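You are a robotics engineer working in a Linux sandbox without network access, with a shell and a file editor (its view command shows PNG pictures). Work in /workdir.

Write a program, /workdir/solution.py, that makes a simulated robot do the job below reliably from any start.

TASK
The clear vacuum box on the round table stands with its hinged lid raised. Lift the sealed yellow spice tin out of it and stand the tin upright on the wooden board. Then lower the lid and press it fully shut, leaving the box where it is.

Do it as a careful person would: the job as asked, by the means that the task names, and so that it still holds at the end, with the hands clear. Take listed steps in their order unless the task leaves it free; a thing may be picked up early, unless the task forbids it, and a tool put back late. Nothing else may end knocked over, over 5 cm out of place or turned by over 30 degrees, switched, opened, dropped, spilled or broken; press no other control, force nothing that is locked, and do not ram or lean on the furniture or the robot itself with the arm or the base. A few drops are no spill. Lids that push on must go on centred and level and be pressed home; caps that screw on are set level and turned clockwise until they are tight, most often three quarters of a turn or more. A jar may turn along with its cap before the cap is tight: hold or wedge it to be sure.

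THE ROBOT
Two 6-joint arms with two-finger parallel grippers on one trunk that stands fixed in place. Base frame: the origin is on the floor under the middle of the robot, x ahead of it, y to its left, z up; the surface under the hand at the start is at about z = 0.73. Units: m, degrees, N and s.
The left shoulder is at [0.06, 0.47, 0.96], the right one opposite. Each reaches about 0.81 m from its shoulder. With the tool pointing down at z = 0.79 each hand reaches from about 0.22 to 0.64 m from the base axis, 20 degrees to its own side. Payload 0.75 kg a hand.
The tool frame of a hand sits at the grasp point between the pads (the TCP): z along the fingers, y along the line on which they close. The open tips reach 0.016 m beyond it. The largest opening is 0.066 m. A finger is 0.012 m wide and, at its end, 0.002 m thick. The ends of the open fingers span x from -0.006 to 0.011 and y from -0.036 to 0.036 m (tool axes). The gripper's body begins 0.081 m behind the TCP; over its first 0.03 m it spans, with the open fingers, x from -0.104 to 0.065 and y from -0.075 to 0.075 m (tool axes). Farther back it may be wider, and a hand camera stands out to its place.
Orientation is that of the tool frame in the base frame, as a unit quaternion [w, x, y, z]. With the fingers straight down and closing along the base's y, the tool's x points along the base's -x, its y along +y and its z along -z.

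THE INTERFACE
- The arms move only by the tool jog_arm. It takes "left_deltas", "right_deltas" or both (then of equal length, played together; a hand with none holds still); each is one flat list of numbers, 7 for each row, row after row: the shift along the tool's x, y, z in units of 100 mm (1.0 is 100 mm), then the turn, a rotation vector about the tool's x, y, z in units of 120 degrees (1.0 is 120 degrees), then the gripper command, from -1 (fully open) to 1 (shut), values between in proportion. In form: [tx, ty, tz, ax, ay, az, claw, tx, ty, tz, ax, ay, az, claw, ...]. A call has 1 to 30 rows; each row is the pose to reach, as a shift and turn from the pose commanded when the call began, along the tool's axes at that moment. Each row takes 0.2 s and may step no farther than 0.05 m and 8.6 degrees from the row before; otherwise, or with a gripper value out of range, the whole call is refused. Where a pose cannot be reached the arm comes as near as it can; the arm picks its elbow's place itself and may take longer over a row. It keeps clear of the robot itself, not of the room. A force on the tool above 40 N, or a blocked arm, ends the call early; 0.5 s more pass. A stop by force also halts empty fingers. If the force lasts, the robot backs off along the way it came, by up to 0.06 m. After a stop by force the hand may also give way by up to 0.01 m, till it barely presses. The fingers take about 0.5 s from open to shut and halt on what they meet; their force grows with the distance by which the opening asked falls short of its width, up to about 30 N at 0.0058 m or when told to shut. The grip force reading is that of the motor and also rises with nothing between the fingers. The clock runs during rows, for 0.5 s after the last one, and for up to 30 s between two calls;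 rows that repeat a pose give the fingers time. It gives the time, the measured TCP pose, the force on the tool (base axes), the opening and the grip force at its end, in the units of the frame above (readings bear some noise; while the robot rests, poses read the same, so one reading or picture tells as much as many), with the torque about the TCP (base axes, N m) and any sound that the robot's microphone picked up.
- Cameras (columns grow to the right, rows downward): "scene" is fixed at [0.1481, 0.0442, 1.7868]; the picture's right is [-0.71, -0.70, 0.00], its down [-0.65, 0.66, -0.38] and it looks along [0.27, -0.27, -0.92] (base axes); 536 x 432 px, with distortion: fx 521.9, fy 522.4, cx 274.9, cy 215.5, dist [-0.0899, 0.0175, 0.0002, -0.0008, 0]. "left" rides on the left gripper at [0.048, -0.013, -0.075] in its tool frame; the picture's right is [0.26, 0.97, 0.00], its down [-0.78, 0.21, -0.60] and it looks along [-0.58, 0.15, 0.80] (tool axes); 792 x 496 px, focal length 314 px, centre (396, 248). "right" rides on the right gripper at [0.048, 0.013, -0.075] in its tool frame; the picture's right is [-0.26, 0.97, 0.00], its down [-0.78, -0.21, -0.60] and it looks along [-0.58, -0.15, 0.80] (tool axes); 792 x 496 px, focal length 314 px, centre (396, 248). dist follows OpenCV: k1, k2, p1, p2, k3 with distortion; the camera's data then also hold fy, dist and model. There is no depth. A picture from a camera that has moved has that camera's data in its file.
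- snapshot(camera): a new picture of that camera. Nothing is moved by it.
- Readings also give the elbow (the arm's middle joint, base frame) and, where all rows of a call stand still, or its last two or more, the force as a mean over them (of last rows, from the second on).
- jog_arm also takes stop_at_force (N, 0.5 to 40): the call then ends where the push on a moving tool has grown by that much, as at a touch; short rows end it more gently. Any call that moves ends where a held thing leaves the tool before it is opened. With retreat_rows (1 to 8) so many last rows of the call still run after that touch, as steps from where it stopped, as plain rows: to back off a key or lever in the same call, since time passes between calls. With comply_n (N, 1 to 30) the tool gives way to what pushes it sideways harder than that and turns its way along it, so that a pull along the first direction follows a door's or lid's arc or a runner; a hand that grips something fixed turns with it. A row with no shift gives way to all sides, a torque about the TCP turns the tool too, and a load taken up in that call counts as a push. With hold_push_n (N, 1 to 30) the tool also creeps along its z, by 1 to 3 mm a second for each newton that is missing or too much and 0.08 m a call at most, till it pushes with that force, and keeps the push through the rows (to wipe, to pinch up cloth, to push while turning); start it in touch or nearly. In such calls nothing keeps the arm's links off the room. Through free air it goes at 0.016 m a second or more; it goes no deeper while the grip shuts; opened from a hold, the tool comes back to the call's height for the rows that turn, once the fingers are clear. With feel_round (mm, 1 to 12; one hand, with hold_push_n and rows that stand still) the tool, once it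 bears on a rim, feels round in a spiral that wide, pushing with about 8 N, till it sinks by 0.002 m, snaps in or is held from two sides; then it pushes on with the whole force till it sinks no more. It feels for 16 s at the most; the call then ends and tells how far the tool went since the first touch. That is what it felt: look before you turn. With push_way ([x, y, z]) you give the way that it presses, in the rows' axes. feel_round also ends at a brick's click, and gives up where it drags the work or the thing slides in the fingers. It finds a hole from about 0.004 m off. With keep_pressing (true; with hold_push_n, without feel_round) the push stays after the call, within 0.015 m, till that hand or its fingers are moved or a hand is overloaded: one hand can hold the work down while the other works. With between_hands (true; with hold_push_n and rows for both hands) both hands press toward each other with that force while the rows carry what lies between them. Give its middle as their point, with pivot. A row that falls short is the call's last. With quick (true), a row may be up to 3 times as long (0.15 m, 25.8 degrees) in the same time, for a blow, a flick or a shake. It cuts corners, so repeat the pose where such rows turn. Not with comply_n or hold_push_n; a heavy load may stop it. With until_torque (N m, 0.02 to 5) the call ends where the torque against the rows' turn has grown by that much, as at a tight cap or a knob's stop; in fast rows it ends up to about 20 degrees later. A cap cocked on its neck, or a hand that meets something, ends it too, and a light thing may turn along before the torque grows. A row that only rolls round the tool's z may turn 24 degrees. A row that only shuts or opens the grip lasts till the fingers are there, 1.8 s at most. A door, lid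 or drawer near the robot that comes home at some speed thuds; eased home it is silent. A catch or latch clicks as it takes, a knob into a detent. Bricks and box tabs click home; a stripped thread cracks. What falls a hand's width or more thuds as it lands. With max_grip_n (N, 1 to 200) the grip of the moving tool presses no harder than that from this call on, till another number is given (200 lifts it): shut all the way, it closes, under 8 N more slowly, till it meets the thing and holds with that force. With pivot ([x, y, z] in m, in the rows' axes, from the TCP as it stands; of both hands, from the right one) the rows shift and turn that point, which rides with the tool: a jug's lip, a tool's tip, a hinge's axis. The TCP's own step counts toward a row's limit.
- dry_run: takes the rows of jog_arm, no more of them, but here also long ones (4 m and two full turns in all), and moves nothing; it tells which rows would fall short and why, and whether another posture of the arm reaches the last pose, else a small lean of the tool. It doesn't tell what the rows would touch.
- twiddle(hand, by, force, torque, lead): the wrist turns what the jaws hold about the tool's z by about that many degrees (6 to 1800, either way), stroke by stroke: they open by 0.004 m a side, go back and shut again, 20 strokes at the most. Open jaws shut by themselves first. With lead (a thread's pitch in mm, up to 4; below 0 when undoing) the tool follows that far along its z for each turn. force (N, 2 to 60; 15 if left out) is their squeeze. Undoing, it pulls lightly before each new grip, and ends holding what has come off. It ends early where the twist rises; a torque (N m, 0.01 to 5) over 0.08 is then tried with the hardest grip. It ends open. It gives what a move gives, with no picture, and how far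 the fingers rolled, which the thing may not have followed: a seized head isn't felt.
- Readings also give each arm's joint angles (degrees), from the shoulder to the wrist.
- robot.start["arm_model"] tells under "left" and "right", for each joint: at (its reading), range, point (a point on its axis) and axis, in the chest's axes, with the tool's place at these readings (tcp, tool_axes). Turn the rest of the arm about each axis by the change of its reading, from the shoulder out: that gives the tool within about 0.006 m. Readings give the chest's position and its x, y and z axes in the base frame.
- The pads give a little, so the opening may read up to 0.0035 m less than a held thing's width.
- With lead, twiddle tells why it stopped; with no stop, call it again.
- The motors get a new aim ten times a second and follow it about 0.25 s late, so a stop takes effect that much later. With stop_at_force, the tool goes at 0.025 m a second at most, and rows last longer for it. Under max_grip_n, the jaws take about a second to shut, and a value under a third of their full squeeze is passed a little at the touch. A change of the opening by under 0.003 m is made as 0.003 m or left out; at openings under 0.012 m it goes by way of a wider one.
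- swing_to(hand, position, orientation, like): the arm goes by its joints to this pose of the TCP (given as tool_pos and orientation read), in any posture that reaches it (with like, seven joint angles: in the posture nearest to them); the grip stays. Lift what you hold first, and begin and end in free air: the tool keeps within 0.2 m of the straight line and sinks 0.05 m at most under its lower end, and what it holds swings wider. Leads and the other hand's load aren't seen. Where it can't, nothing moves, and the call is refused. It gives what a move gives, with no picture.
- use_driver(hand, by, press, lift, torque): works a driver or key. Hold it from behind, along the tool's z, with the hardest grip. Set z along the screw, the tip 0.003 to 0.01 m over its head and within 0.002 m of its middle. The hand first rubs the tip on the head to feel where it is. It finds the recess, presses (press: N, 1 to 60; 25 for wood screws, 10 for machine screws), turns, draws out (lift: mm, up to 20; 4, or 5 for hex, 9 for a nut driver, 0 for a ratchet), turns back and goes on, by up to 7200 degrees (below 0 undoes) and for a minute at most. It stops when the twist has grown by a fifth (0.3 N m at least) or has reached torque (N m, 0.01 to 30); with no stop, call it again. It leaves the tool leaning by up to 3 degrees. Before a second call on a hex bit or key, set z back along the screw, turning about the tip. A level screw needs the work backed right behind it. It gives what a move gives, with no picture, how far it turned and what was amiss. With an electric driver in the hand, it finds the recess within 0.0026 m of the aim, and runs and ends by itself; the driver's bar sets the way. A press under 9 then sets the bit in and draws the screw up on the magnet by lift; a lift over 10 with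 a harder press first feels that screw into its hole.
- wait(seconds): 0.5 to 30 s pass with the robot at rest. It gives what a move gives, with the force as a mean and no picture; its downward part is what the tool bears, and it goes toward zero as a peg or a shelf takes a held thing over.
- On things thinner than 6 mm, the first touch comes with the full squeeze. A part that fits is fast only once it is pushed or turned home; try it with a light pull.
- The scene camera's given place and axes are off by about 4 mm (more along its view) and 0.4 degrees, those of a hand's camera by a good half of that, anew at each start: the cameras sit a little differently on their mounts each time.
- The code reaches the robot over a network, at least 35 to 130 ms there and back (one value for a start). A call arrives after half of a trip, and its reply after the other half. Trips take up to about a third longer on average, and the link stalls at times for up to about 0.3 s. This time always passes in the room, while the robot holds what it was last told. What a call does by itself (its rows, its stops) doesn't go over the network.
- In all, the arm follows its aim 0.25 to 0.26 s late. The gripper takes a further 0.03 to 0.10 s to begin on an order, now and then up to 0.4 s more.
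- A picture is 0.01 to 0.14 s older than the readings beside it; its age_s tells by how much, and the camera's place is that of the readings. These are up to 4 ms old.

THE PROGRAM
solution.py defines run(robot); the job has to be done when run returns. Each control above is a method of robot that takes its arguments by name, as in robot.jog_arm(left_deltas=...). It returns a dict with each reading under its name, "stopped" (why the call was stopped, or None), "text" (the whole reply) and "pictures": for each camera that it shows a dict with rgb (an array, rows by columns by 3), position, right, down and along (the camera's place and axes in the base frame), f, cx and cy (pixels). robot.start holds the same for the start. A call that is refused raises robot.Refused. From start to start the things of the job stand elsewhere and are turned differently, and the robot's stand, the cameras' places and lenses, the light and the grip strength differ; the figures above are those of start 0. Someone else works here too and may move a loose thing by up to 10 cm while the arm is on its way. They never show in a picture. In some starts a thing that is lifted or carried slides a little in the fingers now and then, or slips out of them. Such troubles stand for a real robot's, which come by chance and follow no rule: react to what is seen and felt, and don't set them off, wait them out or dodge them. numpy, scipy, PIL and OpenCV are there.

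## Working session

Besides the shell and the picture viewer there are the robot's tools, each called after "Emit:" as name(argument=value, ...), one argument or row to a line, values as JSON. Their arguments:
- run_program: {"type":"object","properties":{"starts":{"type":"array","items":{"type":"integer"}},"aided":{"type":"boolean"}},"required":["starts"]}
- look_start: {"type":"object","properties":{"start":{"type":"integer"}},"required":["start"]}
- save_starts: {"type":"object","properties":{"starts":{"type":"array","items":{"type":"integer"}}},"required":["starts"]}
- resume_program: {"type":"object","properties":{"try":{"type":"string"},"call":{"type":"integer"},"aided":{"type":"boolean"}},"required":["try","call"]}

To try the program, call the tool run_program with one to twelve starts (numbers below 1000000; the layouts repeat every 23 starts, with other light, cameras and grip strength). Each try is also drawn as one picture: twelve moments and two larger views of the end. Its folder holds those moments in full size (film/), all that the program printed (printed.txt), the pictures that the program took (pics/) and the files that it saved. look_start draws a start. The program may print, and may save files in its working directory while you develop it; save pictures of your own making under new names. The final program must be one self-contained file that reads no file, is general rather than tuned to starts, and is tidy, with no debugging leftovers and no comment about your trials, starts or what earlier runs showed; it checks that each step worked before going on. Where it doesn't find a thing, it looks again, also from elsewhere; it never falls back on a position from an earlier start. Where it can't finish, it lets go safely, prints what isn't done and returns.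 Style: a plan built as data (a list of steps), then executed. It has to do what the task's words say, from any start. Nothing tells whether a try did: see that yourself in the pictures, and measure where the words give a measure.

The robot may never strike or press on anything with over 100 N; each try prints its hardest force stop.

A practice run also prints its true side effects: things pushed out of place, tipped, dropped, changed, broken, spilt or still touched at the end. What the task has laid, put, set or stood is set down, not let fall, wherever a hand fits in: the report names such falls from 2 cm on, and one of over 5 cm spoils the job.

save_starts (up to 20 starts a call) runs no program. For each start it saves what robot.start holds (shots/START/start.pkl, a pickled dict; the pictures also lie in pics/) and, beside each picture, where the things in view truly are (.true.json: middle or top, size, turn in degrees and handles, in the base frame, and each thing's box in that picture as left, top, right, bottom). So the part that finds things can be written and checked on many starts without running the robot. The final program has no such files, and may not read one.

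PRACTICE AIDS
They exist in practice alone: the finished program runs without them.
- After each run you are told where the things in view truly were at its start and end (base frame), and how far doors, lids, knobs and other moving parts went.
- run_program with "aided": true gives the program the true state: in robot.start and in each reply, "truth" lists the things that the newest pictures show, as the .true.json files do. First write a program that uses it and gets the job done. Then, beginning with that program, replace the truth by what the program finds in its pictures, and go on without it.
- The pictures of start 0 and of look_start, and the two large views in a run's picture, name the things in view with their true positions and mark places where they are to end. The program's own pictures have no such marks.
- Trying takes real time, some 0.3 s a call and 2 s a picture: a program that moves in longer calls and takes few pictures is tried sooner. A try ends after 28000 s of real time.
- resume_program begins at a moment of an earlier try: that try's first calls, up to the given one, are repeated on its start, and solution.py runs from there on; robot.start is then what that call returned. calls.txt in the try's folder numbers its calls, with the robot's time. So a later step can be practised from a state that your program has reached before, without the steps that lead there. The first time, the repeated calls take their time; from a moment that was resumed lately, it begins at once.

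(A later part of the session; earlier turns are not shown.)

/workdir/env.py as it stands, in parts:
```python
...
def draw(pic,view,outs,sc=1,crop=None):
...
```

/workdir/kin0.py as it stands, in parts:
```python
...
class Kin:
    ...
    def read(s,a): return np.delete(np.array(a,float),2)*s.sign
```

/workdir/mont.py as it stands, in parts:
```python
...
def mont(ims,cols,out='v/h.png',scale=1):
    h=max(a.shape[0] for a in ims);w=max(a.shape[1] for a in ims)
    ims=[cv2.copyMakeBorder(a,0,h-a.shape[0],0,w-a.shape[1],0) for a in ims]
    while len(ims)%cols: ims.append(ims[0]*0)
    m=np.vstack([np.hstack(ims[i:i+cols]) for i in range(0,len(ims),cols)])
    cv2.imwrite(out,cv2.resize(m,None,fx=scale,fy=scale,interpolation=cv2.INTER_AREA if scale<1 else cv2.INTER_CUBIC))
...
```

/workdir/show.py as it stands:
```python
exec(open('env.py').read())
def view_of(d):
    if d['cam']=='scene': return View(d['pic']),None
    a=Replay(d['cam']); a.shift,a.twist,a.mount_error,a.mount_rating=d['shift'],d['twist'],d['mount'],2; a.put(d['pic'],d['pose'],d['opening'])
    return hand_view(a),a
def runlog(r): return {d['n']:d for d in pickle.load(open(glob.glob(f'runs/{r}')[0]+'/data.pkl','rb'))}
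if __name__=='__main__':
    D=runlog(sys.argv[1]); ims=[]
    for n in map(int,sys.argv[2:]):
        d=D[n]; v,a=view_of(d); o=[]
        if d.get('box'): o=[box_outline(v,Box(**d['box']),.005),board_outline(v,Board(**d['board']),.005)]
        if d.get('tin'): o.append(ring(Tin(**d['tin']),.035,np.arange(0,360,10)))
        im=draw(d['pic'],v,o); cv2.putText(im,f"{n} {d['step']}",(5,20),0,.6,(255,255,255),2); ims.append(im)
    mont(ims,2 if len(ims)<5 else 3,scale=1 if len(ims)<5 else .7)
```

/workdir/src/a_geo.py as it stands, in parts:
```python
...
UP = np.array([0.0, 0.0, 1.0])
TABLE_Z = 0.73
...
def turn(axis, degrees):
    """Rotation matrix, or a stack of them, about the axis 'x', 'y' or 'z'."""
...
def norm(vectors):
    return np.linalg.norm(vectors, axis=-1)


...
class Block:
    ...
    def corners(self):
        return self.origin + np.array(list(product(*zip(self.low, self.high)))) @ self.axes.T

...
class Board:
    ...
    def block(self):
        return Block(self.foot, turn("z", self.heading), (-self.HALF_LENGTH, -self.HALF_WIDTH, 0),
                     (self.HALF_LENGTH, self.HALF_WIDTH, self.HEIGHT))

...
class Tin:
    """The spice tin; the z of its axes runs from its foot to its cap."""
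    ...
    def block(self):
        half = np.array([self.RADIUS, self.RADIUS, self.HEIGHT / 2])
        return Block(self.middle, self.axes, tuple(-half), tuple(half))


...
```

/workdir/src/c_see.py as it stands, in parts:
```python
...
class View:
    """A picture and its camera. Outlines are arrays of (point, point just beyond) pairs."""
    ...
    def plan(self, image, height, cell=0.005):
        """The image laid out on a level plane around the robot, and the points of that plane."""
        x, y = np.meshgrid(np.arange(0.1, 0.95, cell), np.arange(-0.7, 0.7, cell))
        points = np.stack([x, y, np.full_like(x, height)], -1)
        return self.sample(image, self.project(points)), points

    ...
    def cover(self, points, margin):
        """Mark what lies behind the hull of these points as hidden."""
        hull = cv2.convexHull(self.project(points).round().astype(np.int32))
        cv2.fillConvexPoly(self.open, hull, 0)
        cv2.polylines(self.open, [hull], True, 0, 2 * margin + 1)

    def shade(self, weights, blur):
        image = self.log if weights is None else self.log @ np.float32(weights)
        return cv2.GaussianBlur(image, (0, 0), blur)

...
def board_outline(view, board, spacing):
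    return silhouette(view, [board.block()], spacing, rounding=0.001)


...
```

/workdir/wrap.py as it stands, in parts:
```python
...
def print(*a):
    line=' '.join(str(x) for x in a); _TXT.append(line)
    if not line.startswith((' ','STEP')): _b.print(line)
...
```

Emit:
run_program(
  starts=[2,4,5,7,9,11,14,15,16,18,19,20],
  aided=true,
)

```text
start 2: the program ran to its end; ended at 253 s after 109 calls; force stops 0; side effects: none; picture: runs/012_start2/film.png
truly, at the start (base frame, m): spice tin middle [0.439, 0.056, 0.771], turned -135.0 degrees; cheese board middle [0.284, -0.224, 0.736], turned 19.0 degrees; vacuum box lid middle [0.487, 0.009, 0.899], turned to 90.0 degrees (shut 0.0, open 90.0); vacuum box pump middle [0.548, 0.003, 0.887], slid to -0.0 (shut 0.0, open 0.028); vacuum box middle [0.421, 0.038, 0.767], turned -135.0 degrees
truly, at the end (base frame, m): spice tin middle [0.287, -0.22, 0.777], turned -149.0 degrees; cheese board middle [0.284, -0.224, 0.736], turned 19.0 degrees; vacuum box lid middle [0.438, 0.057, 0.814], turned to -0.0 degrees (shut 0.0, open 90.0)
truly, parts that move: vacuum box lid turns from 0 (shut) to 90 (open) degrees: 90 at the start, -0 to 90 on the way, -0 at the end; vacuum box pump slides from 0 (shut) to 28 (open) mm: -0 at the start, -0 to -0 on the way, -0 at the end; vacuum box air key slides from 0 (shut) to 3 (open) mm: -0 at the start, -0 to -0 on the way, -0 at the end
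Planning anew after: reach for the tin: the tin stands elsewhere than planned for
The tin stands on the board and the lid is shut.

start 4: the program ran to its end; ended at 135 s after 66 calls; force stops 0; side effects: none; picture: runs/012_start4/film.png
truly, at the start (base frame, m): spice tin middle [0.53, -0.035, 0.771], turned -135.0 degrees; cheese board middle [0.357, -0.341, 0.736], turned -32.0 degrees; vacuum box lid middle [0.578, -0.083, 0.899], turned to 90.0 degrees (shut 0.0, open 90.0); vacuum box pump middle [0.64, -0.088, 0.887], slid to -0.0 (shut 0.0, open 0.028); vacuum box middle [0.513, -0.053, 0.767], turned -135.0 degrees
truly, at the end (base frame, m): spice tin middle [0.367, -0.338, 0.777], turned -167.0 degrees; cheese board middle [0.357, -0.341, 0.736], turned -32.0 degrees; vacuum box lid middle [0.53, -0.034, 0.814], turned to -0.0 degrees (shut 0.0, open 90.0)
truly, parts that move: vacuum box lid turns from 0 (shut) to 90 (open) degrees: 90 at the start, -0 to 90 on the way, -0 at the end; vacuum box pump slides from 0 (shut) to 28 (open) mm: -0 at the start, -0 to -0 on the way, -0 at the end; vacuum box air key slides from 0 (shut) to 3 (open) mm: -0 at the start, -0 to -0 on the way, -0 at the end
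The tin stands on the board and the lid is shut.

start 5: the program ran to its end; ended at 92 s after 42 calls; force stops 0; side effects: tin tipped; tin was dropped, not set down; spice tin was let fall 13 cm into its place; picture: runs/012_start5/film.png
truly, at the start (base frame, m): spice tin middle [0.511, 0.054, 0.771], turned -135.0 degrees; cheese board middle [0.296, -0.203, 0.736], turned -154.0 degrees; vacuum box lid middle [0.559, 0.007, 0.899], turned to 90.0 degrees (shut 0.0, open 90.0); vacuum box middle [0.494, 0.037, 0.767], turned -135.0 degrees; vacuum box pump middle [0.621, 0.002, 0.887], slid to -0.0 (shut 0.0, open 0.028)
truly, at the end (base frame, m): spice tin middle [0.302, -0.083, 0.756], turned -115.0 degrees; cheese board middle [0.296, -0.203, 0.736], turned -154.0 degrees; vacuum box lid middle [0.559, 0.007, 0.899], turned to 90.0 degrees (shut 0.0, open 90.0)
truly, parts that move: vacuum box lid turns from 0 (shut) to 90 (open) degrees: 90 at the start, 90 to 90 on the way, 90 at the end; vacuum box pump slides from 0 (shut) to 28 (open) mm: -0 at the start, -0 to -0 on the way, -0 at the end
Planning anew after: set the tin down: stopped in row 15 (left hand): the held thing left the tool; the commanded pose is now the measured one
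Planning anew after: lift the tin: the tin is not in the fingers
Planning anew after: survey the table: the board is not to be seen
Planning anew after: survey the table: the board is not to be seen
Planning anew after: survey the table: the board is not to be seen
Planning anew after: survey the table: the board is not to be seen
Planning anew after: survey the table: the board is not to be seen
Planning anew after: survey the table: the board is not to be seen
Not done

start 7: the program ran to its end; ended at 87 s after 48 calls; force stops 0; side effects: tin is still touched; picture: runs/012_start7/film.png
truly, at the start (base frame, m): spice tin middle [0.45, -0.016, 0.771], turned -135.0 degrees; cheese board middle [0.319, -0.272, 0.736], turned 157.0 degrees; vacuum box lid middle [0.499, -0.064, 0.899], turned to 90.0 degrees (shut 0.0, open 90.0); vacuum box pump middle [0.56, -0.069, 0.887], slid to -0.0 (shut 0.0, open 0.028); vacuum box middle [0.433, -0.034, 0.767], turned -135.0 degrees
truly, at the end (base frame, m): spice tin middle [0.22, -0.335, 0.855], turned 52.0 degrees; cheese board middle [0.319, -0.272, 0.736], turned 157.0 degrees; vacuum box lid middle [0.499, -0.064, 0.899], turned to 90.0 degrees (shut 0.0, open 90.0); folded glasses middle [0.45, -0.582, 0.751], turned -105.0 degrees; vacuum box middle [0.433, -0.034, 0.767], turned -135.0 degrees; vacuum box pump middle [0.56, -0.069, 0.887], slid to -0.0 (shut 0.0, open 0.028)
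truly, parts that move: vacuum box lid turns from 0 (shut) to 90 (open) degrees: 90 at the start, 90 to 90 on the way, 90 at the end; vacuum box pump slides from 0 (shut) to 28 (open) mm: -0 at the start, -0 to -0 on the way, -0 at the end
Planning anew after: set the tin down: the board lies elsewhere than planned for
Planning anew after: set the tin down: the board lies elsewhere than planned for
Planning anew after: set the tin down: the board lies elsewhere than planned for
Planning anew after: set the tin down: the board lies elsewhere than planned for
Planning anew after: set the tin down: the board lies elsewhere than planned for
Planning anew after: set the tin down: the board lies elsewhere than planned for
Planning anew after: set the tin down: the board lies elsewhere than planned for
Planning anew after: set the tin down: the board lies elsewhere than planned for
Not done

start 9: the program ran to its end; ended at 168 s after 78 calls; force stops 1, the hardest at 40 N; side effects: none; picture: runs/012_start9/film.png
truly, at the start (base frame, m): spice tin middle [0.467, 0.098, 0.771], turned -135.0 degrees; cheese board middle [0.298, -0.173, 0.736], turned -151.0 degrees; vacuum box lid middle [0.515, 0.051, 0.899], turned to 90.0 degrees (shut 0.0, open 90.0); vacuum box pump middle [0.577, 0.045, 0.887], slid to -0.0 (shut 0.0, open 0.028); vacuum box middle [0.45, 0.081, 0.767], turned -135.0 degrees
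truly, at the end (base frame, m): spice tin middle [0.302, -0.176, 0.777], turned -156.0 degrees; cheese board middle [0.298, -0.173, 0.736], turned -151.0 degrees; vacuum box lid middle [0.467, 0.1, 0.814], turned to -0.0 degrees (shut 0.0, open 90.0)
truly, parts that move: vacuum box lid turns from 0 (shut) to 90 (open) degrees: 90 at the start, -0 to 90 on the way, -0 at the end; vacuum box pump slides from 0 (shut) to 28 (open) mm: -0 at the start, -0 to -0 on the way, -0 at the end; vacuum box air key slides from 0 (shut) to 3 (open) mm: -0 at the start, -0 to -0 on the way, -0 at the end
Planning anew after: swing the lid down: stopped in row 6 (right hand): the force on the tool passed its limit at 40 N (the readings are from after the stop); the commanded pose is now the measured one
The tin stands on the board and the lid is shut.

start 11: the program ran to its end; ended at 351 s after 126 calls; force stops 0; side effects: tin is still touched; picture: runs/012_start11/film.png
truly, at the start (base frame, m): spice tin middle [0.469, 0.096, 0.771], turned -135.0 degrees; cheese board middle [0.288, -0.163, 0.736], turned 82.0 degrees; vacuum box lid middle [0.518, 0.049, 0.899], turned to 90.0 degrees (shut 0.0, open 90.0); vacuum box pump middle [0.579, 0.043, 0.887], slid to -0.0 (shut 0.0, open 0.028); vacuum box middle [0.452, 0.079, 0.767], turned -135.0 degrees
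truly, at the end (base frame, m): spice tin middle [0.37, -0.061, 0.77], turned -112.0 degrees; cheese board middle [0.288, -0.163, 0.736], turned 82.0 degrees; vacuum box lid middle [0.518, 0.049, 0.899], turned to 90.0 degrees (shut 0.0, open 90.0); vacuum box middle [0.452, 0.079, 0.767], turned -135.0 degrees; vacuum box pump middle [0.579, 0.043, 0.887], slid to -0.0 (shut 0.0, open 0.028); folded glasses middle [0.47, -0.469, 0.751], turned -105.0 degrees
truly, parts that move: vacuum box lid turns from 0 (shut) to 90 (open) degrees: 90 at the start, 90 to 90 on the way, 90 at the end; vacuum box pump slides from 0 (shut) to 28 (open) mm: -0 at the start, -0 to -0 on the way, -0 at the end; vacuum box air key slides from 0 (shut) to 3 (open) mm: -0 at the start, -0 to -0 on the way, -0 at the end
Planning anew after: reach for the tin: the tin stands elsewhere than planned for
Planning anew after: reach for the tin: the tin stands elsewhere than planned for
Planning anew after: reach for the tin: the tin stands elsewhere than planned for
Planning anew after: set the tin down: the board lies elsewhere than planned for
Planning anew after: reach for the tin: the tin is not where it was
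Planning anew after: reach for the tin: the tin is not where it was
Planning anew after: reach for the tin: the tin is not where it was
Planning anew after: reach for the tin: the tin is not where it was
Not done

start 14: the program ran to its end; ended at 172 s after 91 calls; force stops 0; side effects: tin is still touched; picture: runs/012_start14/film.png
truly, at the start (base frame, m): spice tin middle [0.53, -0.035, 0.771], turned -135.0 degrees; cheese board middle [0.308, -0.286, 0.736], turned -18.0 degrees; vacuum box lid middle [0.578, -0.083, 0.899], turned to 90.0 degrees (shut 0.0, open 90.0); vacuum box pump middle [0.64, -0.088, 0.887], slid to -0.0 (shut 0.0, open 0.028); vacuum box middle [0.513, -0.053, 0.767], turned -135.0 degrees
truly, at the end (base frame, m): spice tin middle [0.301, -0.288, 0.865], turned 44.0 degrees; cheese board middle [0.308, -0.286, 0.736], turned -18.0 degrees; vacuum box lid middle [0.578, -0.083, 0.899], turned to 90.0 degrees (shut 0.0, open 90.0); vacuum box middle [0.513, -0.053, 0.767], turned -135.0 degrees; vacuum box pump middle [0.64, -0.088, 0.887], slid to -0.0 (shut 0.0, open 0.028); folded glasses middle [0.53, -0.601, 0.751], turned -105.0 degrees
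truly, parts that move: vacuum box lid turns from 0 (shut) to 90 (open) degrees: 90 at the start, 90 to 90 on the way, 90 at the end; vacuum box pump slides from 0 (shut) to 28 (open) mm: -0 at the start, -0 to -0 on the way, -0 at the end
Planning anew after: reach for the tin: the tin stands elsewhere than planned for
Planning anew after: set the tin down: the board lies elsewhere than planned for
Planning anew after: set the tin down: the board lies elsewhere than planned for
Planning anew after: set the tin down: the board lies elsewhere than planned for
Planning anew after: set the tin down: the board lies elsewhere than planned for
Planning anew after: set the tin down: the board lies elsewhere than planned for
Planning anew after: set the tin down: the board lies elsewhere than planned for
Planning anew after: set the tin down: the board lies elsewhere than planned for
Not done

start 15: the program ran to its end; ended at 198 s after 102 calls; force stops 0; side effects: none; picture: runs/012_start15/film.png
truly, at the start (base frame, m): spice tin middle [0.554, 0.012, 0.771], turned -135.0 degrees; cheese board middle [0.369, -0.238, 0.736], turned -80.0 degrees; vacuum box lid middle [0.602, -0.035, 0.899], turned to 90.0 degrees (shut 0.0, open 90.0); vacuum box middle [0.536, -0.006, 0.767], turned -135.0 degrees; vacuum box pump middle [0.663, -0.041, 0.887], slid to -0.0 (shut 0.0, open 0.028)
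truly, at the end (base frame, m): spice tin middle [0.371, -0.239, 0.777], turned -123.0 degrees; cheese board middle [0.369, -0.238, 0.736], turned -80.0 degrees; vacuum box lid middle [0.553, 0.013, 0.814], turned to -0.0 degrees (shut 0.0, open 90.0)
truly, parts that move: vacuum box lid turns from 0 (shut) to 90 (open) degrees: 90 at the start, -0 to 90 on the way, -0 at the end; vacuum box pump slides from 0 (shut) to 28 (open) mm: -0 at the start, -0 to -0 on the way, -0 at the end; vacuum box air key slides from 0 (shut) to 3 (open) mm: -0 at the start, -0 to -0 on the way, -0 at the end
The tin stands on the board and the lid is shut.

start 16: the program ran to its end; ended at 269 s after 108 calls; force stops 0; side effects: none; picture: runs/012_start16/film.png
truly, at the start (base frame, m): spice tin middle [0.42, 0.146, 0.771], turned -135.0 degrees; cheese board middle [0.315, -0.091, 0.736], turned 139.0 degrees; vacuum box lid middle [0.468, 0.098, 0.899], turned to 90.0 degrees (shut 0.0, open 90.0); vacuum box pump middle [0.529, 0.093, 0.887], slid to -0.0 (shut 0.0, open 0.028); vacuum box middle [0.402, 0.128, 0.767], turned -135.0 degrees; folded glasses middle [0.42, -0.42, 0.751], turned -105.0 degrees
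truly, at the end (base frame, m): spice tin middle [0.321, -0.092, 0.777], turned -135.0 degrees; cheese board middle [0.315, -0.091, 0.736], turned 139.0 degrees; vacuum box lid middle [0.419, 0.147, 0.814], turned to -0.0 degrees (shut 0.0, open 90.0)
truly, parts that move: vacuum box lid turns from 0 (shut) to 90 (open) degrees: 90 at the start, -0 to 90 on the way, -0 at the end; vacuum box pump slides from 0 (shut) to 28 (open) mm: -0 at the start, -0 to -0 on the way, -0 at the end; vacuum box air key slides from 0 (shut) to 3 (open) mm: -0 at the start, -0 to -0 on the way, -0 at the end
Planning anew after: reach for the tin: the tin stands elsewhere than planned for
Planning anew after: reach for the tin: the tin stands elsewhere than planned for
Planning anew after: reach for the tin: the tin stands elsewhere than planned for
Planning anew after: reach for the tin: the tin is not where it was
Planning anew after: swing the lid down: the box is not where it was
Planning anew after: swing the lid down: the right arm cannot reach [0.446 0.016 0.974]
The tin stands on the board and the lid is shut.

start 18: the program ran to its end; ended at 234 s after 116 calls; force stops 0; side effects: none; picture: runs/012_start18/film.png
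truly, at the start (base frame, m): spice tin middle [0.422, 0.073, 0.771], turned -135.0 degrees; cheese board middle [0.257, -0.221, 0.736], turned -146.0 degrees; vacuum box lid middle [0.47, 0.026, 0.899], turned to 90.0 degrees (shut 0.0, open 90.0); vacuum box pump middle [0.532, 0.02, 0.887], slid to -0.0 (shut 0.0, open 0.028); vacuum box middle [0.404, 0.055, 0.767], turned -135.0 degrees
truly, at the end (base frame, m): spice tin middle [0.262, -0.219, 0.777], turned 111.0 degrees; cheese board middle [0.257, -0.221, 0.736], turned -146.0 degrees; vacuum box lid middle [0.421, 0.074, 0.814], turned to -0.0 degrees (shut 0.0, open 90.0); folded glasses middle [0.422, -0.493, 0.751], turned -105.0 degrees
truly, parts that move: vacuum box lid turns from 0 (shut) to 90 (open) degrees: 90 at the start, -0 to 90 on the way, -0 at the end; vacuum box pump slides from 0 (shut) to 28 (open) mm: -0 at the start, -0 to -0 on the way, -0 at the end; vacuum box air key slides from 0 (shut) to 3 (open) mm: -0 at the start, -0 to -0 on the way, -0 at the end
Planning anew after: set the tin down: the board lies elsewhere than planned for
Planning anew after: set the tin down: the board lies elsewhere than planned for
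Planning anew after: set the tin down: the board lies elsewhere than planned for
The tin stands on the board and the lid is shut.

start 19: the program ran to its end; ended at 213 s after 118 calls; force stops 0; side effects: none; picture: runs/012_start19/film.png
truly, at the start (base frame, m): spice tin middle [0.523, 0.043, 0.771], turned -135.0 degrees; cheese board middle [0.312, -0.217, 0.736], turned 125.0 degrees; vacuum box lid middle [0.571, -0.005, 0.899], turned to 90.0 degrees (shut 0.0, open 90.0); vacuum box middle [0.506, 0.025, 0.767], turned -135.0 degrees; vacuum box pump middle [0.633, -0.01, 0.887], slid to -0.0 (shut 0.0, open 0.028)
truly, at the end (base frame, m): spice tin middle [0.312, -0.221, 0.777], turned -119.0 degrees; cheese board middle [0.312, -0.217, 0.736], turned 125.0 degrees; vacuum box lid middle [0.523, 0.044, 0.814], turned to -0.0 degrees (shut 0.0, open 90.0)
truly, parts that move: vacuum box lid turns from 0 (shut) to 90 (open) degrees: 90 at the start, -0 to 90 on the way, -0 at the end; vacuum box pump slides from 0 (shut) to 28 (open) mm: -0 at the start, -0 to -0 on the way, -0 at the end; vacuum box air key slides from 0 (shut) to 3 (open) mm: -0 at the start, -0 to -0 on the way, -0 at the end
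Planning anew after: set the tin down: the board lies elsewhere than planned for
Planning anew after: set the tin down: the board lies elsewhere than planned for
The tin stands on the board and the lid is shut.

start 20: the program ran to its end; ended at 125 s after 68 calls; force stops 0; side effects: none; picture: runs/012_start20/film.png
truly, at the start (base frame, m): spice tin middle [0.406, 0.3, 0.771], turned -90.0 degrees; cheese board middle [0.388, -0.061, 0.736], turned 175.0 degrees; vacuum box lid middle [0.473, 0.301, 0.899], turned to 90.0 degrees (shut 0.0, open 90.0); vacuum box pump middle [0.521, 0.34, 0.887], slid to -0.0 (shut 0.0, open 0.028); vacuum box middle [0.406, 0.275, 0.767], turned -90.0 degrees
truly, at the end (base frame, m): spice tin middle [0.386, -0.062, 0.777], turned -119.0 degrees; cheese board middle [0.388, -0.061, 0.736], turned 175.0 degrees; vacuum box lid middle [0.405, 0.301, 0.814], turned to -0.0 degrees (shut 0.0, open 90.0); vacuum box pump middle [0.416, 0.34, 0.862], slid to -0.0 (shut 0.0, open 0.028)
truly, parts that move: vacuum box lid turns from 0 (shut) to 90 (open) degrees: 90 at the start, -0 to 90 on the way, -0 at the end; vacuum box pump slides from 0 (shut) to 28 (open) mm: -0 at the start, -0 to -0 on the way, -0 at the end; vacuum box air key slides from 0 (shut) to 3 (open) mm: -0 at the start, -0 to -0 on the way, -0 at the end
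The tin stands on the board and the lid is shut.
```

```bash
cd /workdir && for s in 5 7 11 14 18 19; do echo == $s; grep -E "find_board|follow_board|view .* mount|STEP set" runs/012_start$s/log.txt | grep -B1 -E "board" | grep -v '^--' | cut -c1-110 | head -14; done
```

```text
== 5
   find_board: 0.37 [300.6, -193.5] 26.1 (3.1s)
STEP set the tin down
   find_board: 0.33 [246.0, -220.6] 27.4 (0.8s)
   find_board: 0.32 [600.0, 445.9] 141.8 (0.9s)
   find_board: 0.32 [599.6, 446.1] 141.7 (0.8s)
   find_board: 0.35 [600.2, 445.0] 140.4 (1.2s)
   find_board: 0.32 [299.9, -193.0] 26.9 (0.8s)
   find_board: 0.33 [597.0, 441.3] 139.5 (0.8s)
   find_board: 0.34 [598.2, 442.9] 141.4 (0.8s)
   find_board: 0.33 [228.9, -228.8] 26.8 (0.8s)
   find_board: 0.34 [600.5, 447.0] 141.4 (0.7s)
   find_board: 0.33 [600.3, 446.6] 141.9 (0.8s)
   find_board: 0.33 [246.4, -220.1] 27.1 (1.0s)
   find_board: 0.33 [300.6, -192.7] 26.5 (0.7s)
== 7
   find_board: 0.46 [327.4, -277.9] 156.4 (2.3s)
   view 6 mount 0.95 [-1.1, 0.4, 5.2] ([0.316, -0.271, 0.857], 0)
   follow_board: 0.54 [211.5, -225.1] 89.8 (1.1s)
   view 7 mount 0.95 [-1.1, 0.4, 5.2] ([0.203, -0.218, 0.856], 1)
   follow_board: 0.60 [325.1, -276.7] 157.9 (0.7s)
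   view 8 mount 0.95 [-1.1, 0.4, 5.2] ([0.319, -0.271, 0.855], 1)
   follow_board: 0.43 [243.7, -244.5] 157.8 (1.0s)
   view 9 mount 0.95 [-1.1, 0.4, 5.2] ([0.236, -0.236, 0.856], 1)
   follow_board: 0.50 [230.3, -339.5] 90.8 (0.6s)
   view 10 mount 0.95 [-1.1, 0.4, 5.2] ([0.223, -0.332, 0.854], 1)
   follow_board: 0.53 [323.9, -273.5] 157.2 (0.6s)
   view 11 mount 0.95 [-1.1, 0.4, 5.2] ([0.316, -0.266, 0.854], 1)
   follow_board: 0.41 [264.5, -253.8] 159.1 (0.7s)
   view 12 mount 0.95 [-1.1, 0.4, 5.2] ([0.257, -0.246, 0.856], 1)
== 11
   find_board: 0.45 [283.9, -166.9] 83.5 (1.1s)
   view 10 mount 0.92 [1.0, 1.0, 3.9] ([0.289, -0.159, 0.855], 1)
   follow_board: 0.32 [194.6, -274.9] 89.5 (0.6s)
== 14
   find_board: 0.36 [301.9, -286.9] 164.2 (1.8s)
   view 8 mount 0.95 [4.1, 0.4, -0.1] ([0.307, -0.265, 0.871], 3)
   follow_board: 0.48 [202.2, -371.3] 86.8 (0.6s)
   view 9 mount 0.95 [4.1, 0.4, -0.1] ([0.197, -0.346, 0.866], 5)
   follow_board: 0.12 [142.2, -395.3] -3.2 (0.5s)
   view 10 mount 0.95 [4.1, 0.4, -0.1] ([0.199, -0.346, 0.836], 7)
   follow_board: 0.28 [189.7, -349.8] 82.4 (0.6s)
   view 11 mount 0.95 [4.1, 0.4, -0.1] ([0.2, -0.354, 0.765], 0)
   follow_board: 0.40 [222.3, -264.1] 88.0 (0.6s)
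   view 16 mount 0.95 [4.1, 0.4, -0.1] ([0.213, -0.24, 0.867], 1)
   follow_board: 0.82 [309.4, -308.6] 160.6 (0.6s)
   view 17 mount 0.95 [4.1, 0.4, -0.1] ([0.301, -0.284, 0.865], 2)
   follow_board: 0.46 [219.1, -369.2] 87.1 (0.8s)
   view 18 mount 0.95 [4.1, 0.4, -0.1] ([0.211, -0.342, 0.866], 1)
== 18
   find_board: 0.41 [262.9, -218.8] 36.8 (2.3s)
   view 12 mount 0.94 [0.7, 0.1, 1.6] ([0.264, -0.222, 0.856], 0)
   follow_board: 0.40 [218.1, -116.1] 90.5 (0.8s)
   view 13 mount 0.94 [0.7, 0.1, 1.6] ([0.221, -0.12, 0.857], 1)
   follow_board: 0.65 [229.1, -202.8] 90.5 (0.6s)
   view 14 mount 0.94 [0.7, 0.1, 1.6] ([0.232, -0.206, 0.855], 1)
   follow_board: 0.57 [257.6, -215.8] 33.2 (0.7s)
   view 15 mount 0.94 [0.7, 0.1, 1.6] ([0.259, -0.22, 0.855], 1)
   follow_board: 0.62 [258.6, -217.6] 33.6 (0.7s)
   view 16 mount 0.94 [0.7, 0.1, 1.6] ([0.261, -0.221, 0.826], 1)
   follow_board: 0.53 [258.7, -216.6] 32.5 (0.6s)
   view 17 mount 0.95 [-0.1, 0.8, 1.2] ([0.262, -0.219, 0.777], 0)
   follow_board: 0.79 [259.2, -217.4] 33.6 (0.6s)
== 19
   find_board: 0.41 [310.1, -204.7] 125.4 (1.9s)
   view 6 mount 0.93 [-1.7, 1.7, 3.6] ([0.295, -0.185, 0.855], 1)
   follow_board: 0.15 [358.1, -276.7] 125.4 (1.9s)
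   view 7 mount 0.93 [-1.7, 1.7, 3.6] ([0.296, -0.186, 0.824], 1)
   follow_board: 0.34 [237.5, -330.9] 180.9 (1.3s)
   view 13 mount 0.80 [0.0, 0.0, 0.0] ([0.237, -0.33, 0.863], 2)
   follow_board: 0.47 [311.5, -225.6] 123.8 (0.6s)
   view 14 mount 0.80 [0.0, 0.0, 0.0] ([0.311, -0.226, 0.864], 2)
   follow_board: 0.48 [308.5, -223.7] 121.8 (0.6s)
   view 15 mount 0.80 [0.0, 0.0, 0.0] ([0.307, -0.223, 0.834], 1)
   follow_board: 0.41 [312.0, -223.6] 123.7 (0.8s)
   view 16 mount 0.95 [-3.1, -1.0, 7.7] ([0.312, -0.221, 0.777], 0)
   follow_board: 0.78 [309.6, -217.0] 124.3 (0.6s)
```

```bash
cd /workdir && cat > t19.py <<'E'
exec(open('show.py').read().split("if __name__")[0])
ims=[]
for s in (5,7,11,14,18,19):
    D=runlog(f'012_start{s}'); d=D[1]
    ims.append((255*(d['pic']['rgb'][...,::-1]/255.)**.7).astype('uint8'))
mont(ims,3)
ims=[]
for s,n in ((7,6),(7,8),(11,10),(14,8),(18,12),(19,6)):
    D=runlog(f'012_start{s}'); d=D[n]; v,a=view_of(d)
    ims.append(draw(d['pic'],v,[board_outline(v,Board(**d['board']),.005)]))
mont(ims,3,'v/z.png',.7)
E
python3 t19.py
```

```text
(no output)
```

View /workdir/v/h.png

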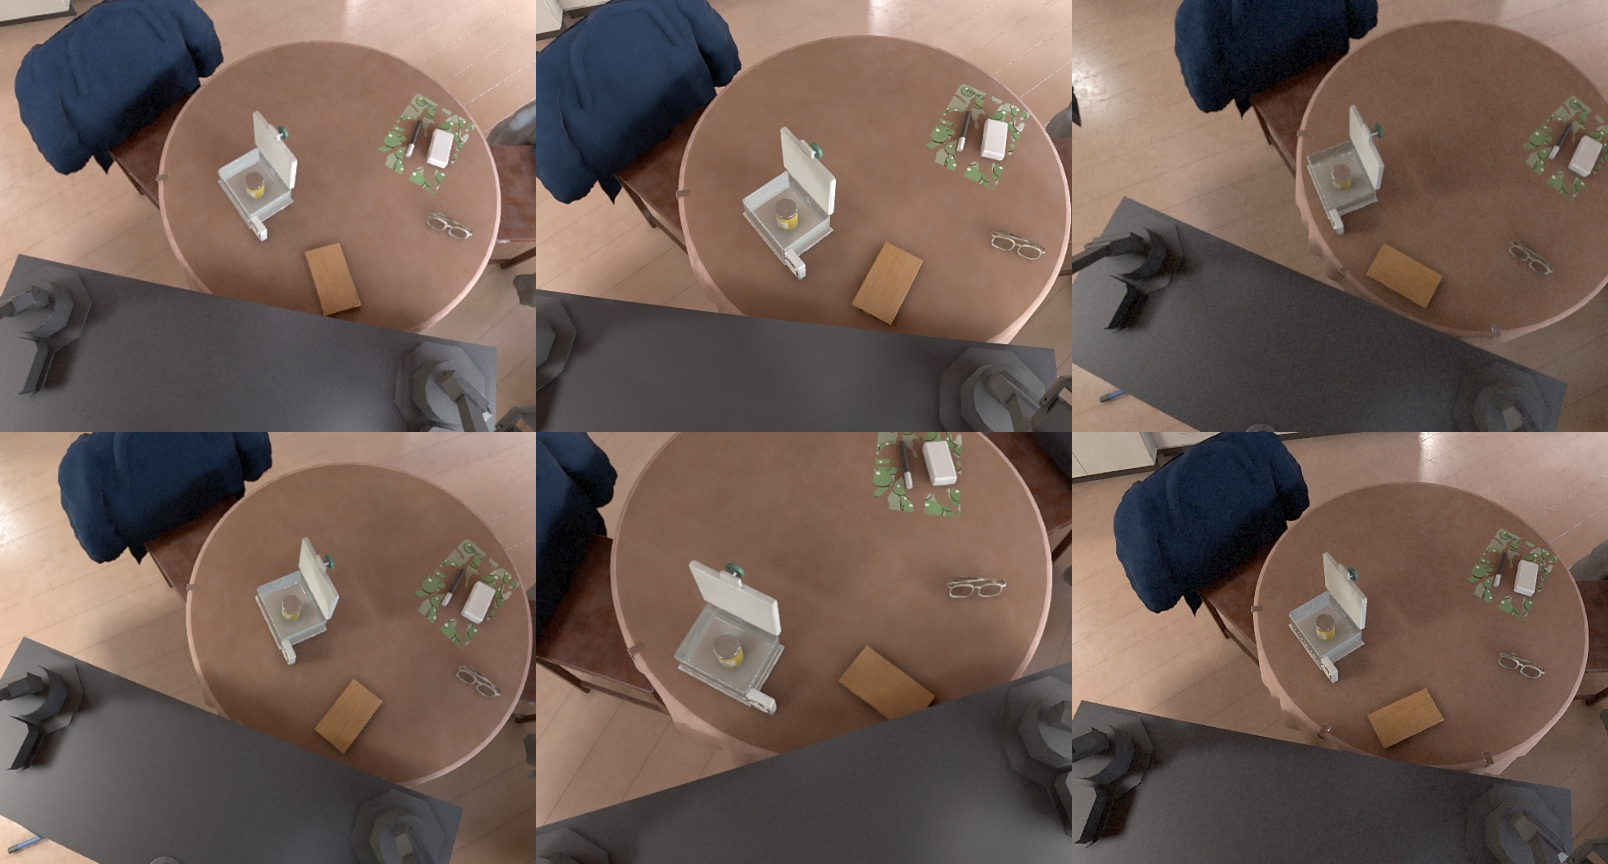

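View /workdir/v/z.png

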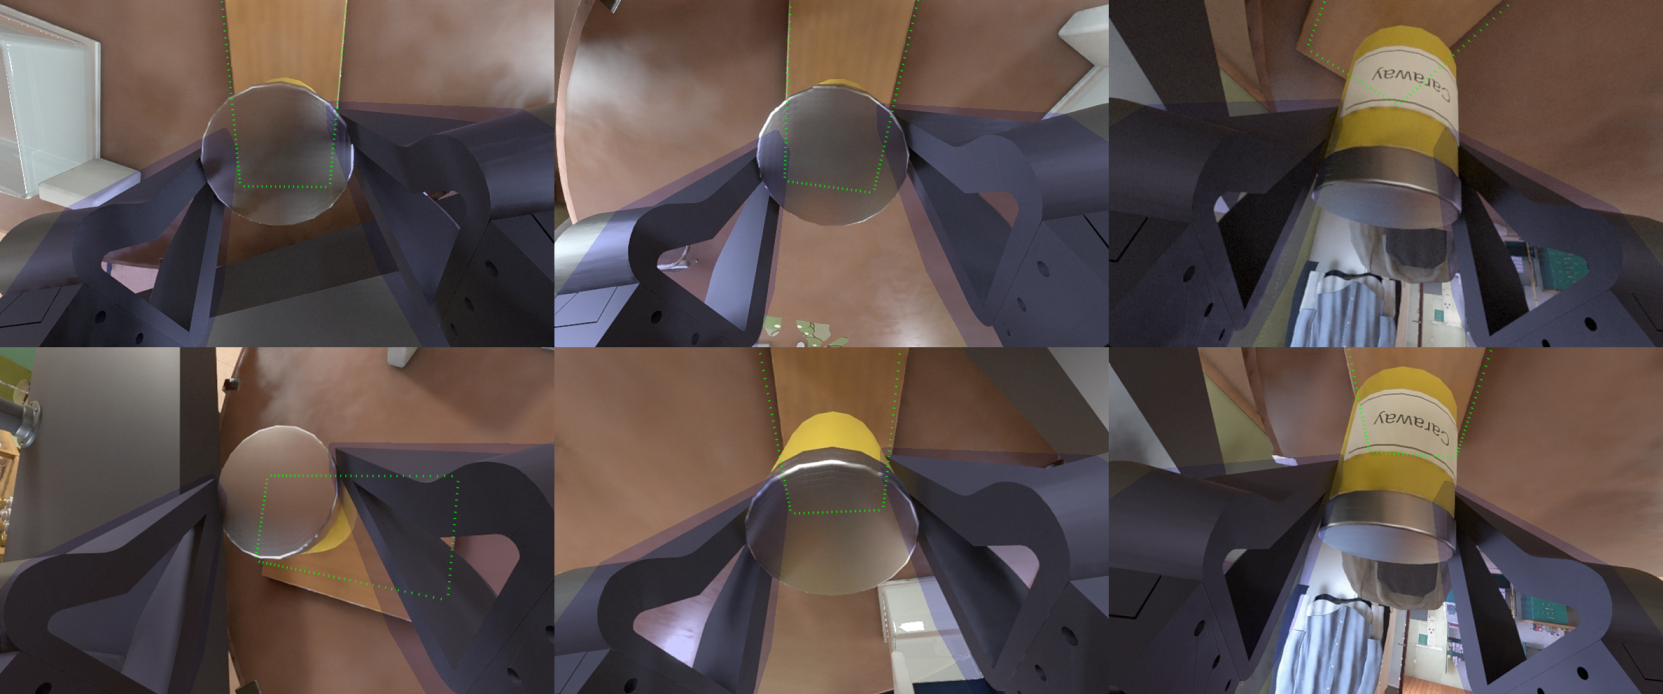

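```bash
cd /workdir && cat > t20.py <<'E'
exec(open('show.py').read().split("if __name__")[0])
import matplotlib; matplotlib.use('Agg'); import matplotlib.pyplot as plt
fig,ax=plt.subplots(2,3,figsize=(16,10)); ax=ax.ravel()
def ch(l): return np.stack([l[...,0]-l[...,1],l[...,1]-l[...,2]],-1)
for r in sorted(glob.glob('runs/01[12]_*')):
    D=runlog(r[5:])
    for n,d in D.items():
        if not(n==1 or d['step'].startswith('check')): continue
        v,a=view_of(d); th={t['name']:t for t in d['truth']}
        if 'cheese board' not in th: continue
        b=th['cheese board']; B=Board(np.r_[b['centre'][:2],.73],b['yaw'])
        if a: B=Board(**d['board']); v.cover(Tin(**d['tin']).block().corners(),10)
        img=np.dstack([v.shade(None,1.5),v.open]); flat,pts=v.plan(img,.74)
        loc=np.abs((pts-B.foot)@turn('z',B.heading)); ins=np.minimum(.09-loc[...,0],.05-loc[...,1]); ok=flat[...,3]>.99
        bd=flat[ok&(ins>.02)][:,:3]; cl=flat[ok&(ins<-.025)&(ins>-.07)&(pts[...,0]>.22)][:,:3]
        if len(bd)<20: continue
        k=3*(a is not None); c0=np.median(ch(cl),0)
        ax[k].plot(*np.array([c0,np.median(ch(bd),0)]).T,'o-')
        ax[k+1].plot(*(ch(cl)-c0)[::3].T,'r,'); ax[k+1].plot(*(ch(bd)-c0).T,'g,')
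        ax[k+2].plot((ch(cl)-c0)[::3,1],(cl[:,1]-np.median(cl[:,1]))[::3],'r,'); ax[k+2].plot((ch(bd)-c0)[:,1],(bd[:,1]-np.median(cl[:,1])),'g,')
for a in ax: a.grid()
plt.tight_layout(); plt.savefig('v/z.png',dpi=80)
E
python3 t20.py
```

```text
Traceback (most recent call last):
  File "/workdir/t20.py", line 2, in <module>
    import matplotlib; matplotlib.use('Agg'); import matplotlib.pyplot as plt
    ^^^^^^^^^^^^^^^^^
ModuleNotFoundError: No module named 'matplotlib'
```

```bash
cd /workdir && cat > t20.py <<'E'
exec(open('show.py').read().split("if __name__")[0])
def ch(l): return np.stack([l[...,0]-l[...,1],l[...,1]-l[...,2],l[...,1]],-1)
for r in sorted(glob.glob('runs/01[12]_*')):
    D=runlog(r[5:]); done=set()
    for n,d in D.items():
        if not(n==1 or d['step'].startswith('check')) or d['cam'] in done: continue
        v,a=view_of(d); th={t['name']:t for t in d['truth']}
        if 'cheese board' not in th: continue
        b=th['cheese board']; B=Board(np.r_[b['centre'][:2],.73],b['yaw'])
        if a: B=Board(**d['board']); v.cover(Tin(**d['tin']).block().corners(),10)
        img=np.dstack([v.shade(None,1.5),v.open]); flat,pts=v.plan(img,.74)
        loc=np.abs((pts-B.foot)@turn('z',B.heading)); ins=np.minimum(.09-loc[...,0],.05-loc[...,1]); ok=flat[...,3]>.99
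        bd=flat[ok&(ins>.02)][:,:3]; cl=flat[ok&(ins<-.025)&(ins>-.07)&(pts[...,0]>.22)][:,:3]
        if len(bd)<20: continue
        done.add(d['cam'])
        c0=np.median(ch(cl),0); f=lambda x:' '.join(f'{y:5.2f}' for y in x)
        print(r[9:].ljust(8),d['cam'][0],'cloth',f(c0),'| board-cloth',f(np.median(ch(bd),0)-c0),'| warm cloth 10/90',f(np.percentile((ch(cl)-c0)[:,1],[10,90])),'board',f(np.percentile((ch(bd)-c0)[:,1],[10,90])))
E
python3 t20.py
```

```text
start0   s cloth  0.40  0.26  4.38 | board-cloth  0.02  0.18  0.28 | warm cloth 10/90 -0.02  0.04 board  0.16  0.20
start0   r cloth  0.49  0.32  3.98 | board-cloth  0.04  0.30  0.34 | warm cloth 10/90 -0.03  0.09 board  0.20  0.34
start1   s cloth  0.38  0.25  3.85 | board-cloth  0.05  0.28  0.26 | warm cloth 10/90 -0.03  0.07 board  0.24  0.32
start1   r cloth  0.38  0.23  3.98 | board-cloth  0.04  0.24  0.08 | warm cloth 10/90 -0.03  0.03 board  0.17  0.32
start10  s cloth  0.40  0.28  4.00 | board-cloth  0.05  0.30  0.21 | warm cloth 10/90 -0.02  0.03 board  0.27  0.33
start35  s cloth  0.41  0.30  4.29 | board-cloth  0.07  0.30  0.07 | warm cloth 10/90 -0.02  0.03 board  0.26  0.33
start35  r cloth  0.38  0.27  4.26 | board-cloth  0.07  0.33 -0.07 | warm cloth 10/90 -0.03  0.03 board  0.28  0.39
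start6   s cloth  0.38  0.28  3.94 | board-cloth  0.04  0.27  0.32 | warm cloth 10/90 -0.02  0.05 board  0.23  0.30
start6   r cloth  0.44  0.32  4.03 | board-cloth  0.04  0.25  0.22 | warm cloth 10/90 -0.04  0.03 board  0.20  0.33
start8   s cloth  0.36  0.24  4.35 | board-cloth  0.05  0.30  0.23 | warm cloth 10/90 -0.03  0.08 board  0.27  0.33
start8   l cloth  0.36  0.24  4.44 | board-cloth  0.06  0.28  0.17 | warm cloth 10/90 -0.06  0.09 board  0.24  0.34
start11  s cloth  0.38  0.25  4.04 | board-cloth  0.05  0.27  0.17 | warm cloth 10/90 -0.02  0.02 board  0.23  0.31
start11  l cloth  0.37  0.20  4.00 | board-cloth -0.19 -0.18 -0.01 | warm cloth 10/90 -0.09  0.29 board -0.20  0.15
start14  s cloth  0.36  0.22  4.18 | board-cloth  0.06  0.25  0.11 | warm cloth 10/90 -0.03  0.05 board  0.20  0.30
start14  r cloth  0.37  0.21  4.32 | board-cloth  0.13  0.19 -0.96 | warm cloth 10/90 -0.16  0.27 board  0.15  0.22
start15  s cloth  0.39  0.20  4.25 | board-cloth  0.04  0.22  0.32 | warm cloth 10/90 -0.02  0.04 board  0.15  0.31
start15  l cloth  0.33  0.15  4.07 | board-cloth  0.05  0.24  0.17 | warm cloth 10/90 -0.29  0.08 board  0.18  0.27
start15  r cloth  0.32  0.18  4.51 | board-cloth  0.04  0.23  0.17 | warm cloth 10/90 -0.05  0.03 board  0.18  0.29
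start16  s cloth  0.39  0.21  4.40 | board-cloth  0.04  0.29  0.30 | warm cloth 10/90 -0.02  0.03 board  0.25  0.32
start18  s cloth  0.39  0.25  4.07 | board-cloth  0.05  0.25  0.10 | warm cloth 10/90 -0.03  0.05 board  0.19  0.31
start18  r cloth  0.38  0.27  4.04 | board-cloth  0.10  0.35 -0.23 | warm cloth 10/90 -0.03  0.05 board  0.32  0.38
start19  s cloth  0.39  0.24  4.12 | board-cloth  0.05  0.27  0.17 | warm cloth 10/90 -0.03  0.04 board  0.23  0.31
start19  l cloth  0.21  0.03  4.40 | board-cloth -0.11 -0.01  0.07 | warm cloth 10/90 -0.11  0.26 board -0.09  0.31
start19  r cloth  0.40  0.25  4.50 | board-cloth  0.06  0.29  0.06 | warm cloth 10/90 -0.04  0.04 board  0.25  0.32
start2   s cloth  0.37  0.21  4.17 | board-cloth  0.05  0.26  0.16 | warm cloth 10/90 -0.02  0.03 board  0.19  0.30
start2   l cloth  0.36  0.20  4.07 | board-cloth  0.05  0.21  0.21 | warm cloth 10/90 -0.16  0.09 board  0.15  0.32
start2   r cloth  0.40  0.25  4.02 | board-cloth  0.07  0.27 -0.11 | warm cloth 10/90 -0.02  0.02 board  0.21  0.34
start20  s cloth  0.39  0.21  4.36 | board-cloth  0.04  0.23  0.23 | warm cloth 10/90 -0.04  0.02 board  0.16  0.26
start20  l cloth  0.30  0.17  4.39 | board-cloth  0.03  0.22  0.31 | warm cloth 10/90 -0.07  0.05 board  0.18  0.25
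start4   s cloth  0.38  0.29  4.16 | board-cloth  0.04  0.26  0.22 | warm cloth 10/90 -0.02  0.06 board  0.20  0.31
start5   s cloth  0.37  0.20  4.37 | board-cloth  0.05  0.22  0.13 | warm cloth 10/90 -0.02  0.06 board  0.18  0.23
start7   s cloth  0.37  0.23  4.36 | board-cloth  0.03  0.19  0.18 | warm cloth 10/90 -0.02  0.05 board  0.16  0.24
start9   s cloth  0.41  0.27  4.41 | board-cloth  0.05  0.24  0.20 | warm cloth 10/90 -0.02  0.03 board  0.21  0.28
start9   l cloth  0.40  0.28  4.22 | board-cloth  0.08  0.30  0.07 | warm cloth 10/90 -0.16  0.04 board  0.17  0.35
```

```bash
cd /workdir && cp -r src src_v1 && cat > new_see.py <<'E'
from functools import cached_property
CLOTH = np.array([0.38, 0.25])      # roughly, the cloth's log(red / green) and log(green / blue)

def ramp(values, low, high):
    return np.clip((values - low) / (high - low), 0, 1)

def tints(self):
    """By how much each pixel is redder, and warmer, than the table cloth."""
    ratios = -np.diff(self.shade(None, 1.2), axis=-1)
    flat, points = self.plan(np.dstack([ratios, self.open]), TABLE_Z)
    cloth = (flat[..., 2] > 0.99) & (norm(flat[..., :2] - CLOTH) < 0.16) & (norm(points[..., :2] - [0.45, -0.1]) < 0.3)
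    ratios -= np.median(np.vstack([flat[cloth, :2], CLOTH]), 0)
    return ratios[..., 0], ratios[..., 1]
View.tints=cached_property(tints); View.tints.__set_name__(View,'tints')
def yellow(self):
    red, warm = self.tints
    return ramp(warm - 0.6 * red, 0.3, 0.6) * ramp(-red, 0.02, 0.1) * ramp(red, -0.55, -0.45)
View.yellow=cached_property(yellow); View.yellow.__set_name__(View,'yellow')

def find_board(view, expected=None, cell=0.003):
    """The board, and the share of it that is seen as wood; what is hidden is taken to be as expected."""
    red, warm = view.tints
    wood = ramp(warm, 0.06, 0.17) * ramp(red, -0.12, -0.04)
    shown = view.open * (1 - view.yellow)
    flat, points = view.plan(np.dstack([wood * shown, shown]), TABLE_Z + Board.HEIGHT, cell)
    ticks = np.arange(-42, 43) * cell
    offsets = np.stack([*np.meshgrid(ticks, ticks), np.zeros((85, 85))], -1)
    area = 4 * Board.HALF_LENGTH * Board.HALF_WIDTH / cell ** 2
    options = []
    for heading in np.arange(-90, 90, 3.0) + (expected.heading if expected else 0):
        inset = Board(np.zeros(3), heading).inset(offsets)
        inside, around = ramp(inset, -cell / 2, cell / 2), (inset < -0.008) & (inset > -0.025)
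        shares = (cv2.filter2D(flat[..., 0], -1, 2 * inside - around) - cv2.filter2D(flat[..., 1], -1, inside)) / area
        merits = shares - (0.8 * norm(points[..., :2] - expected.foot[:2]) + 0.001 * abs(heading - expected.heading) if expected else 0)
        best = np.unravel_index(merits.argmax(), merits.shape)
        options.append((merits[best], shares[best], Board(points[best] - Board.HEIGHT * UP, heading)))
    return max(options, key=lambda option: option[0])[1:]
def inset(self, points):
    local = np.abs((points - self.foot) @ turn("z", self.heading))
    return np.minimum(self.HALF_LENGTH - local[..., 0], self.HALF_WIDTH - local[..., 1])
Board.inset=inset
E
cat > t21.py <<'E'
exec(open('show.py').read().split("if __name__")[0]); exec(open('new_see.py').read())
for r in sorted(glob.glob('runs/01[012]_*')):
    D=runlog(r[5:]); out=[]; TB=None
    for n,d in D.items():
        th={t['name']:t for t in d['truth'] or []}
        if n==1: b=th['cheese board']; TB=Board(np.r_[b['centre'][:2],.73],b['yaw'])
        if not(n==1 or d['step'].startswith(('check','set'))): continue
        v,a=view_of(d); e=None
        if a:
            tin=Tin(**d['tin']); tt=th.get('spice tin')
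            if tt is None or TB.inset(np.array(tt['centre']))<0: continue
            if tin.middle[2]<.76: continue
            v.cover(tin.block().corners(),2); e=B0
        t=time.time(); s,B=find_board(v,e); t=time.time()-t
        if a: err=((tin.middle-B.foot)-(tt['centre']-TB.foot))@turn('z',TB.heading)
        else: err=(B.foot-TB.foot)@turn('z',TB.heading); B0=B
        out.append(f"{n}{d['step'][0]}:{s:.2f}({err[0]*1e3:.0f},{err[1]*1e3:.0f},{(B.heading-TB.heading+90)%180-90:.0f})")
    print(r[9:],*out)
print(t)
E
python3 t21.py
```

```text
start13 1s:0.98(-6,-7,1) 11s:0.30(14,7,1) 12s:0.25(9,5,1) 13c:0.53(10,11,1)
start0 1s:0.77(-2,-5,1) 9s:0.31(6,3,-2) 10s:0.27(9,2,1) 11c:0.59(3,10,1)
start1 1s:0.95(-1,-2,0) 12s:0.52(3,-2,0) 13s:0.43(4,-1,0) 14c:0.58(8,0,0)
start10 1s:0.98(-3,-11,2)
start35 1s:0.93(4,11,-2) 9s:0.26(-3,0,1) 10s:0.17(-2,-1,1) 11c:0.49(-4,5,1)
start6 1s:0.98(2,-1,-1) 6s:0.22(-1,2,-1) 7s:0.24(-1,3,-1) 8c:0.58(-1,3,-1)
start8 1s:0.96(-4,-1,0) 9s:0.01(4,-8,0) 10s:0.04(6,-1,0) 11c:0.57(6,5,0)
start11 1s:0.97(-10,4,2) 10s:0.08(-3,-3,-1)
start14 1s:0.86(-14,2,0) 8s:0.16(-6,-0,0) 17s:0.02(3,-2,-3) 19s:0.04(3,-2,-3) 21s:0.03(3,-2,-3)
start15 1s:0.86(-8,8,-1) 11s:0.44(-3,-1,-1) 12s:0.35(0,-1,-1) 13c:0.53(-4,-3,-1)
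start16 1s:0.98(2,6,2) 13s:0.10(-2,-3,2) 14s:0.11(1,-0,2) 15c:0.19(-2,-3,-1)
start18 1s:0.78(-5,2,5) 12s:0.23(4,-0,-1) 14s:0.18(1,4,5) 15s:0.36(2,0,5) 16s:0.32(2,-1,2) 17c:0.49(4,-2,2)
start19 1s:0.92(13,-3,1) 6s:0.07(-3,11,1) 7s:0.08(1,11,1) 14s:0.10(-0,-3,1) 15s:0.13(2,-5,-2) 16c:0.56(-3,-2,1)
start2 1s:0.92(-6,3,2) 13s:0.33(-0,-1,-1) 14s:0.31(0,1,-1) 15c:0.51(-4,-5,-1)
start20 1s:0.89(-5,-9,-1) 7s:0.18(-2,9,-1) 8s:0.20(-2,11,-1) 9c:0.54(-2,13,-1)
start4 1s:0.94(3,3,2) 6s:0.02(-2,1,2) 7s:0.03(-3,1,2) 8c:0.14(-3,0,-1)
start5 1s:0.89(5,-7,1)
start7 1s:0.86(-7,2,-1) 6s:0.27(-5,1,-1) 8s:0.28(-4,0,-1) 11s:0.27(-5,1,-1) 12s:-0.01(-2,2,-1)
start9 1s:0.97(4,0,1) 7s:0.14(3,-1,-2) 8s:0.17(6,5,-5) 9c:0.29(5,-3,1)
0.9137248992919922
```

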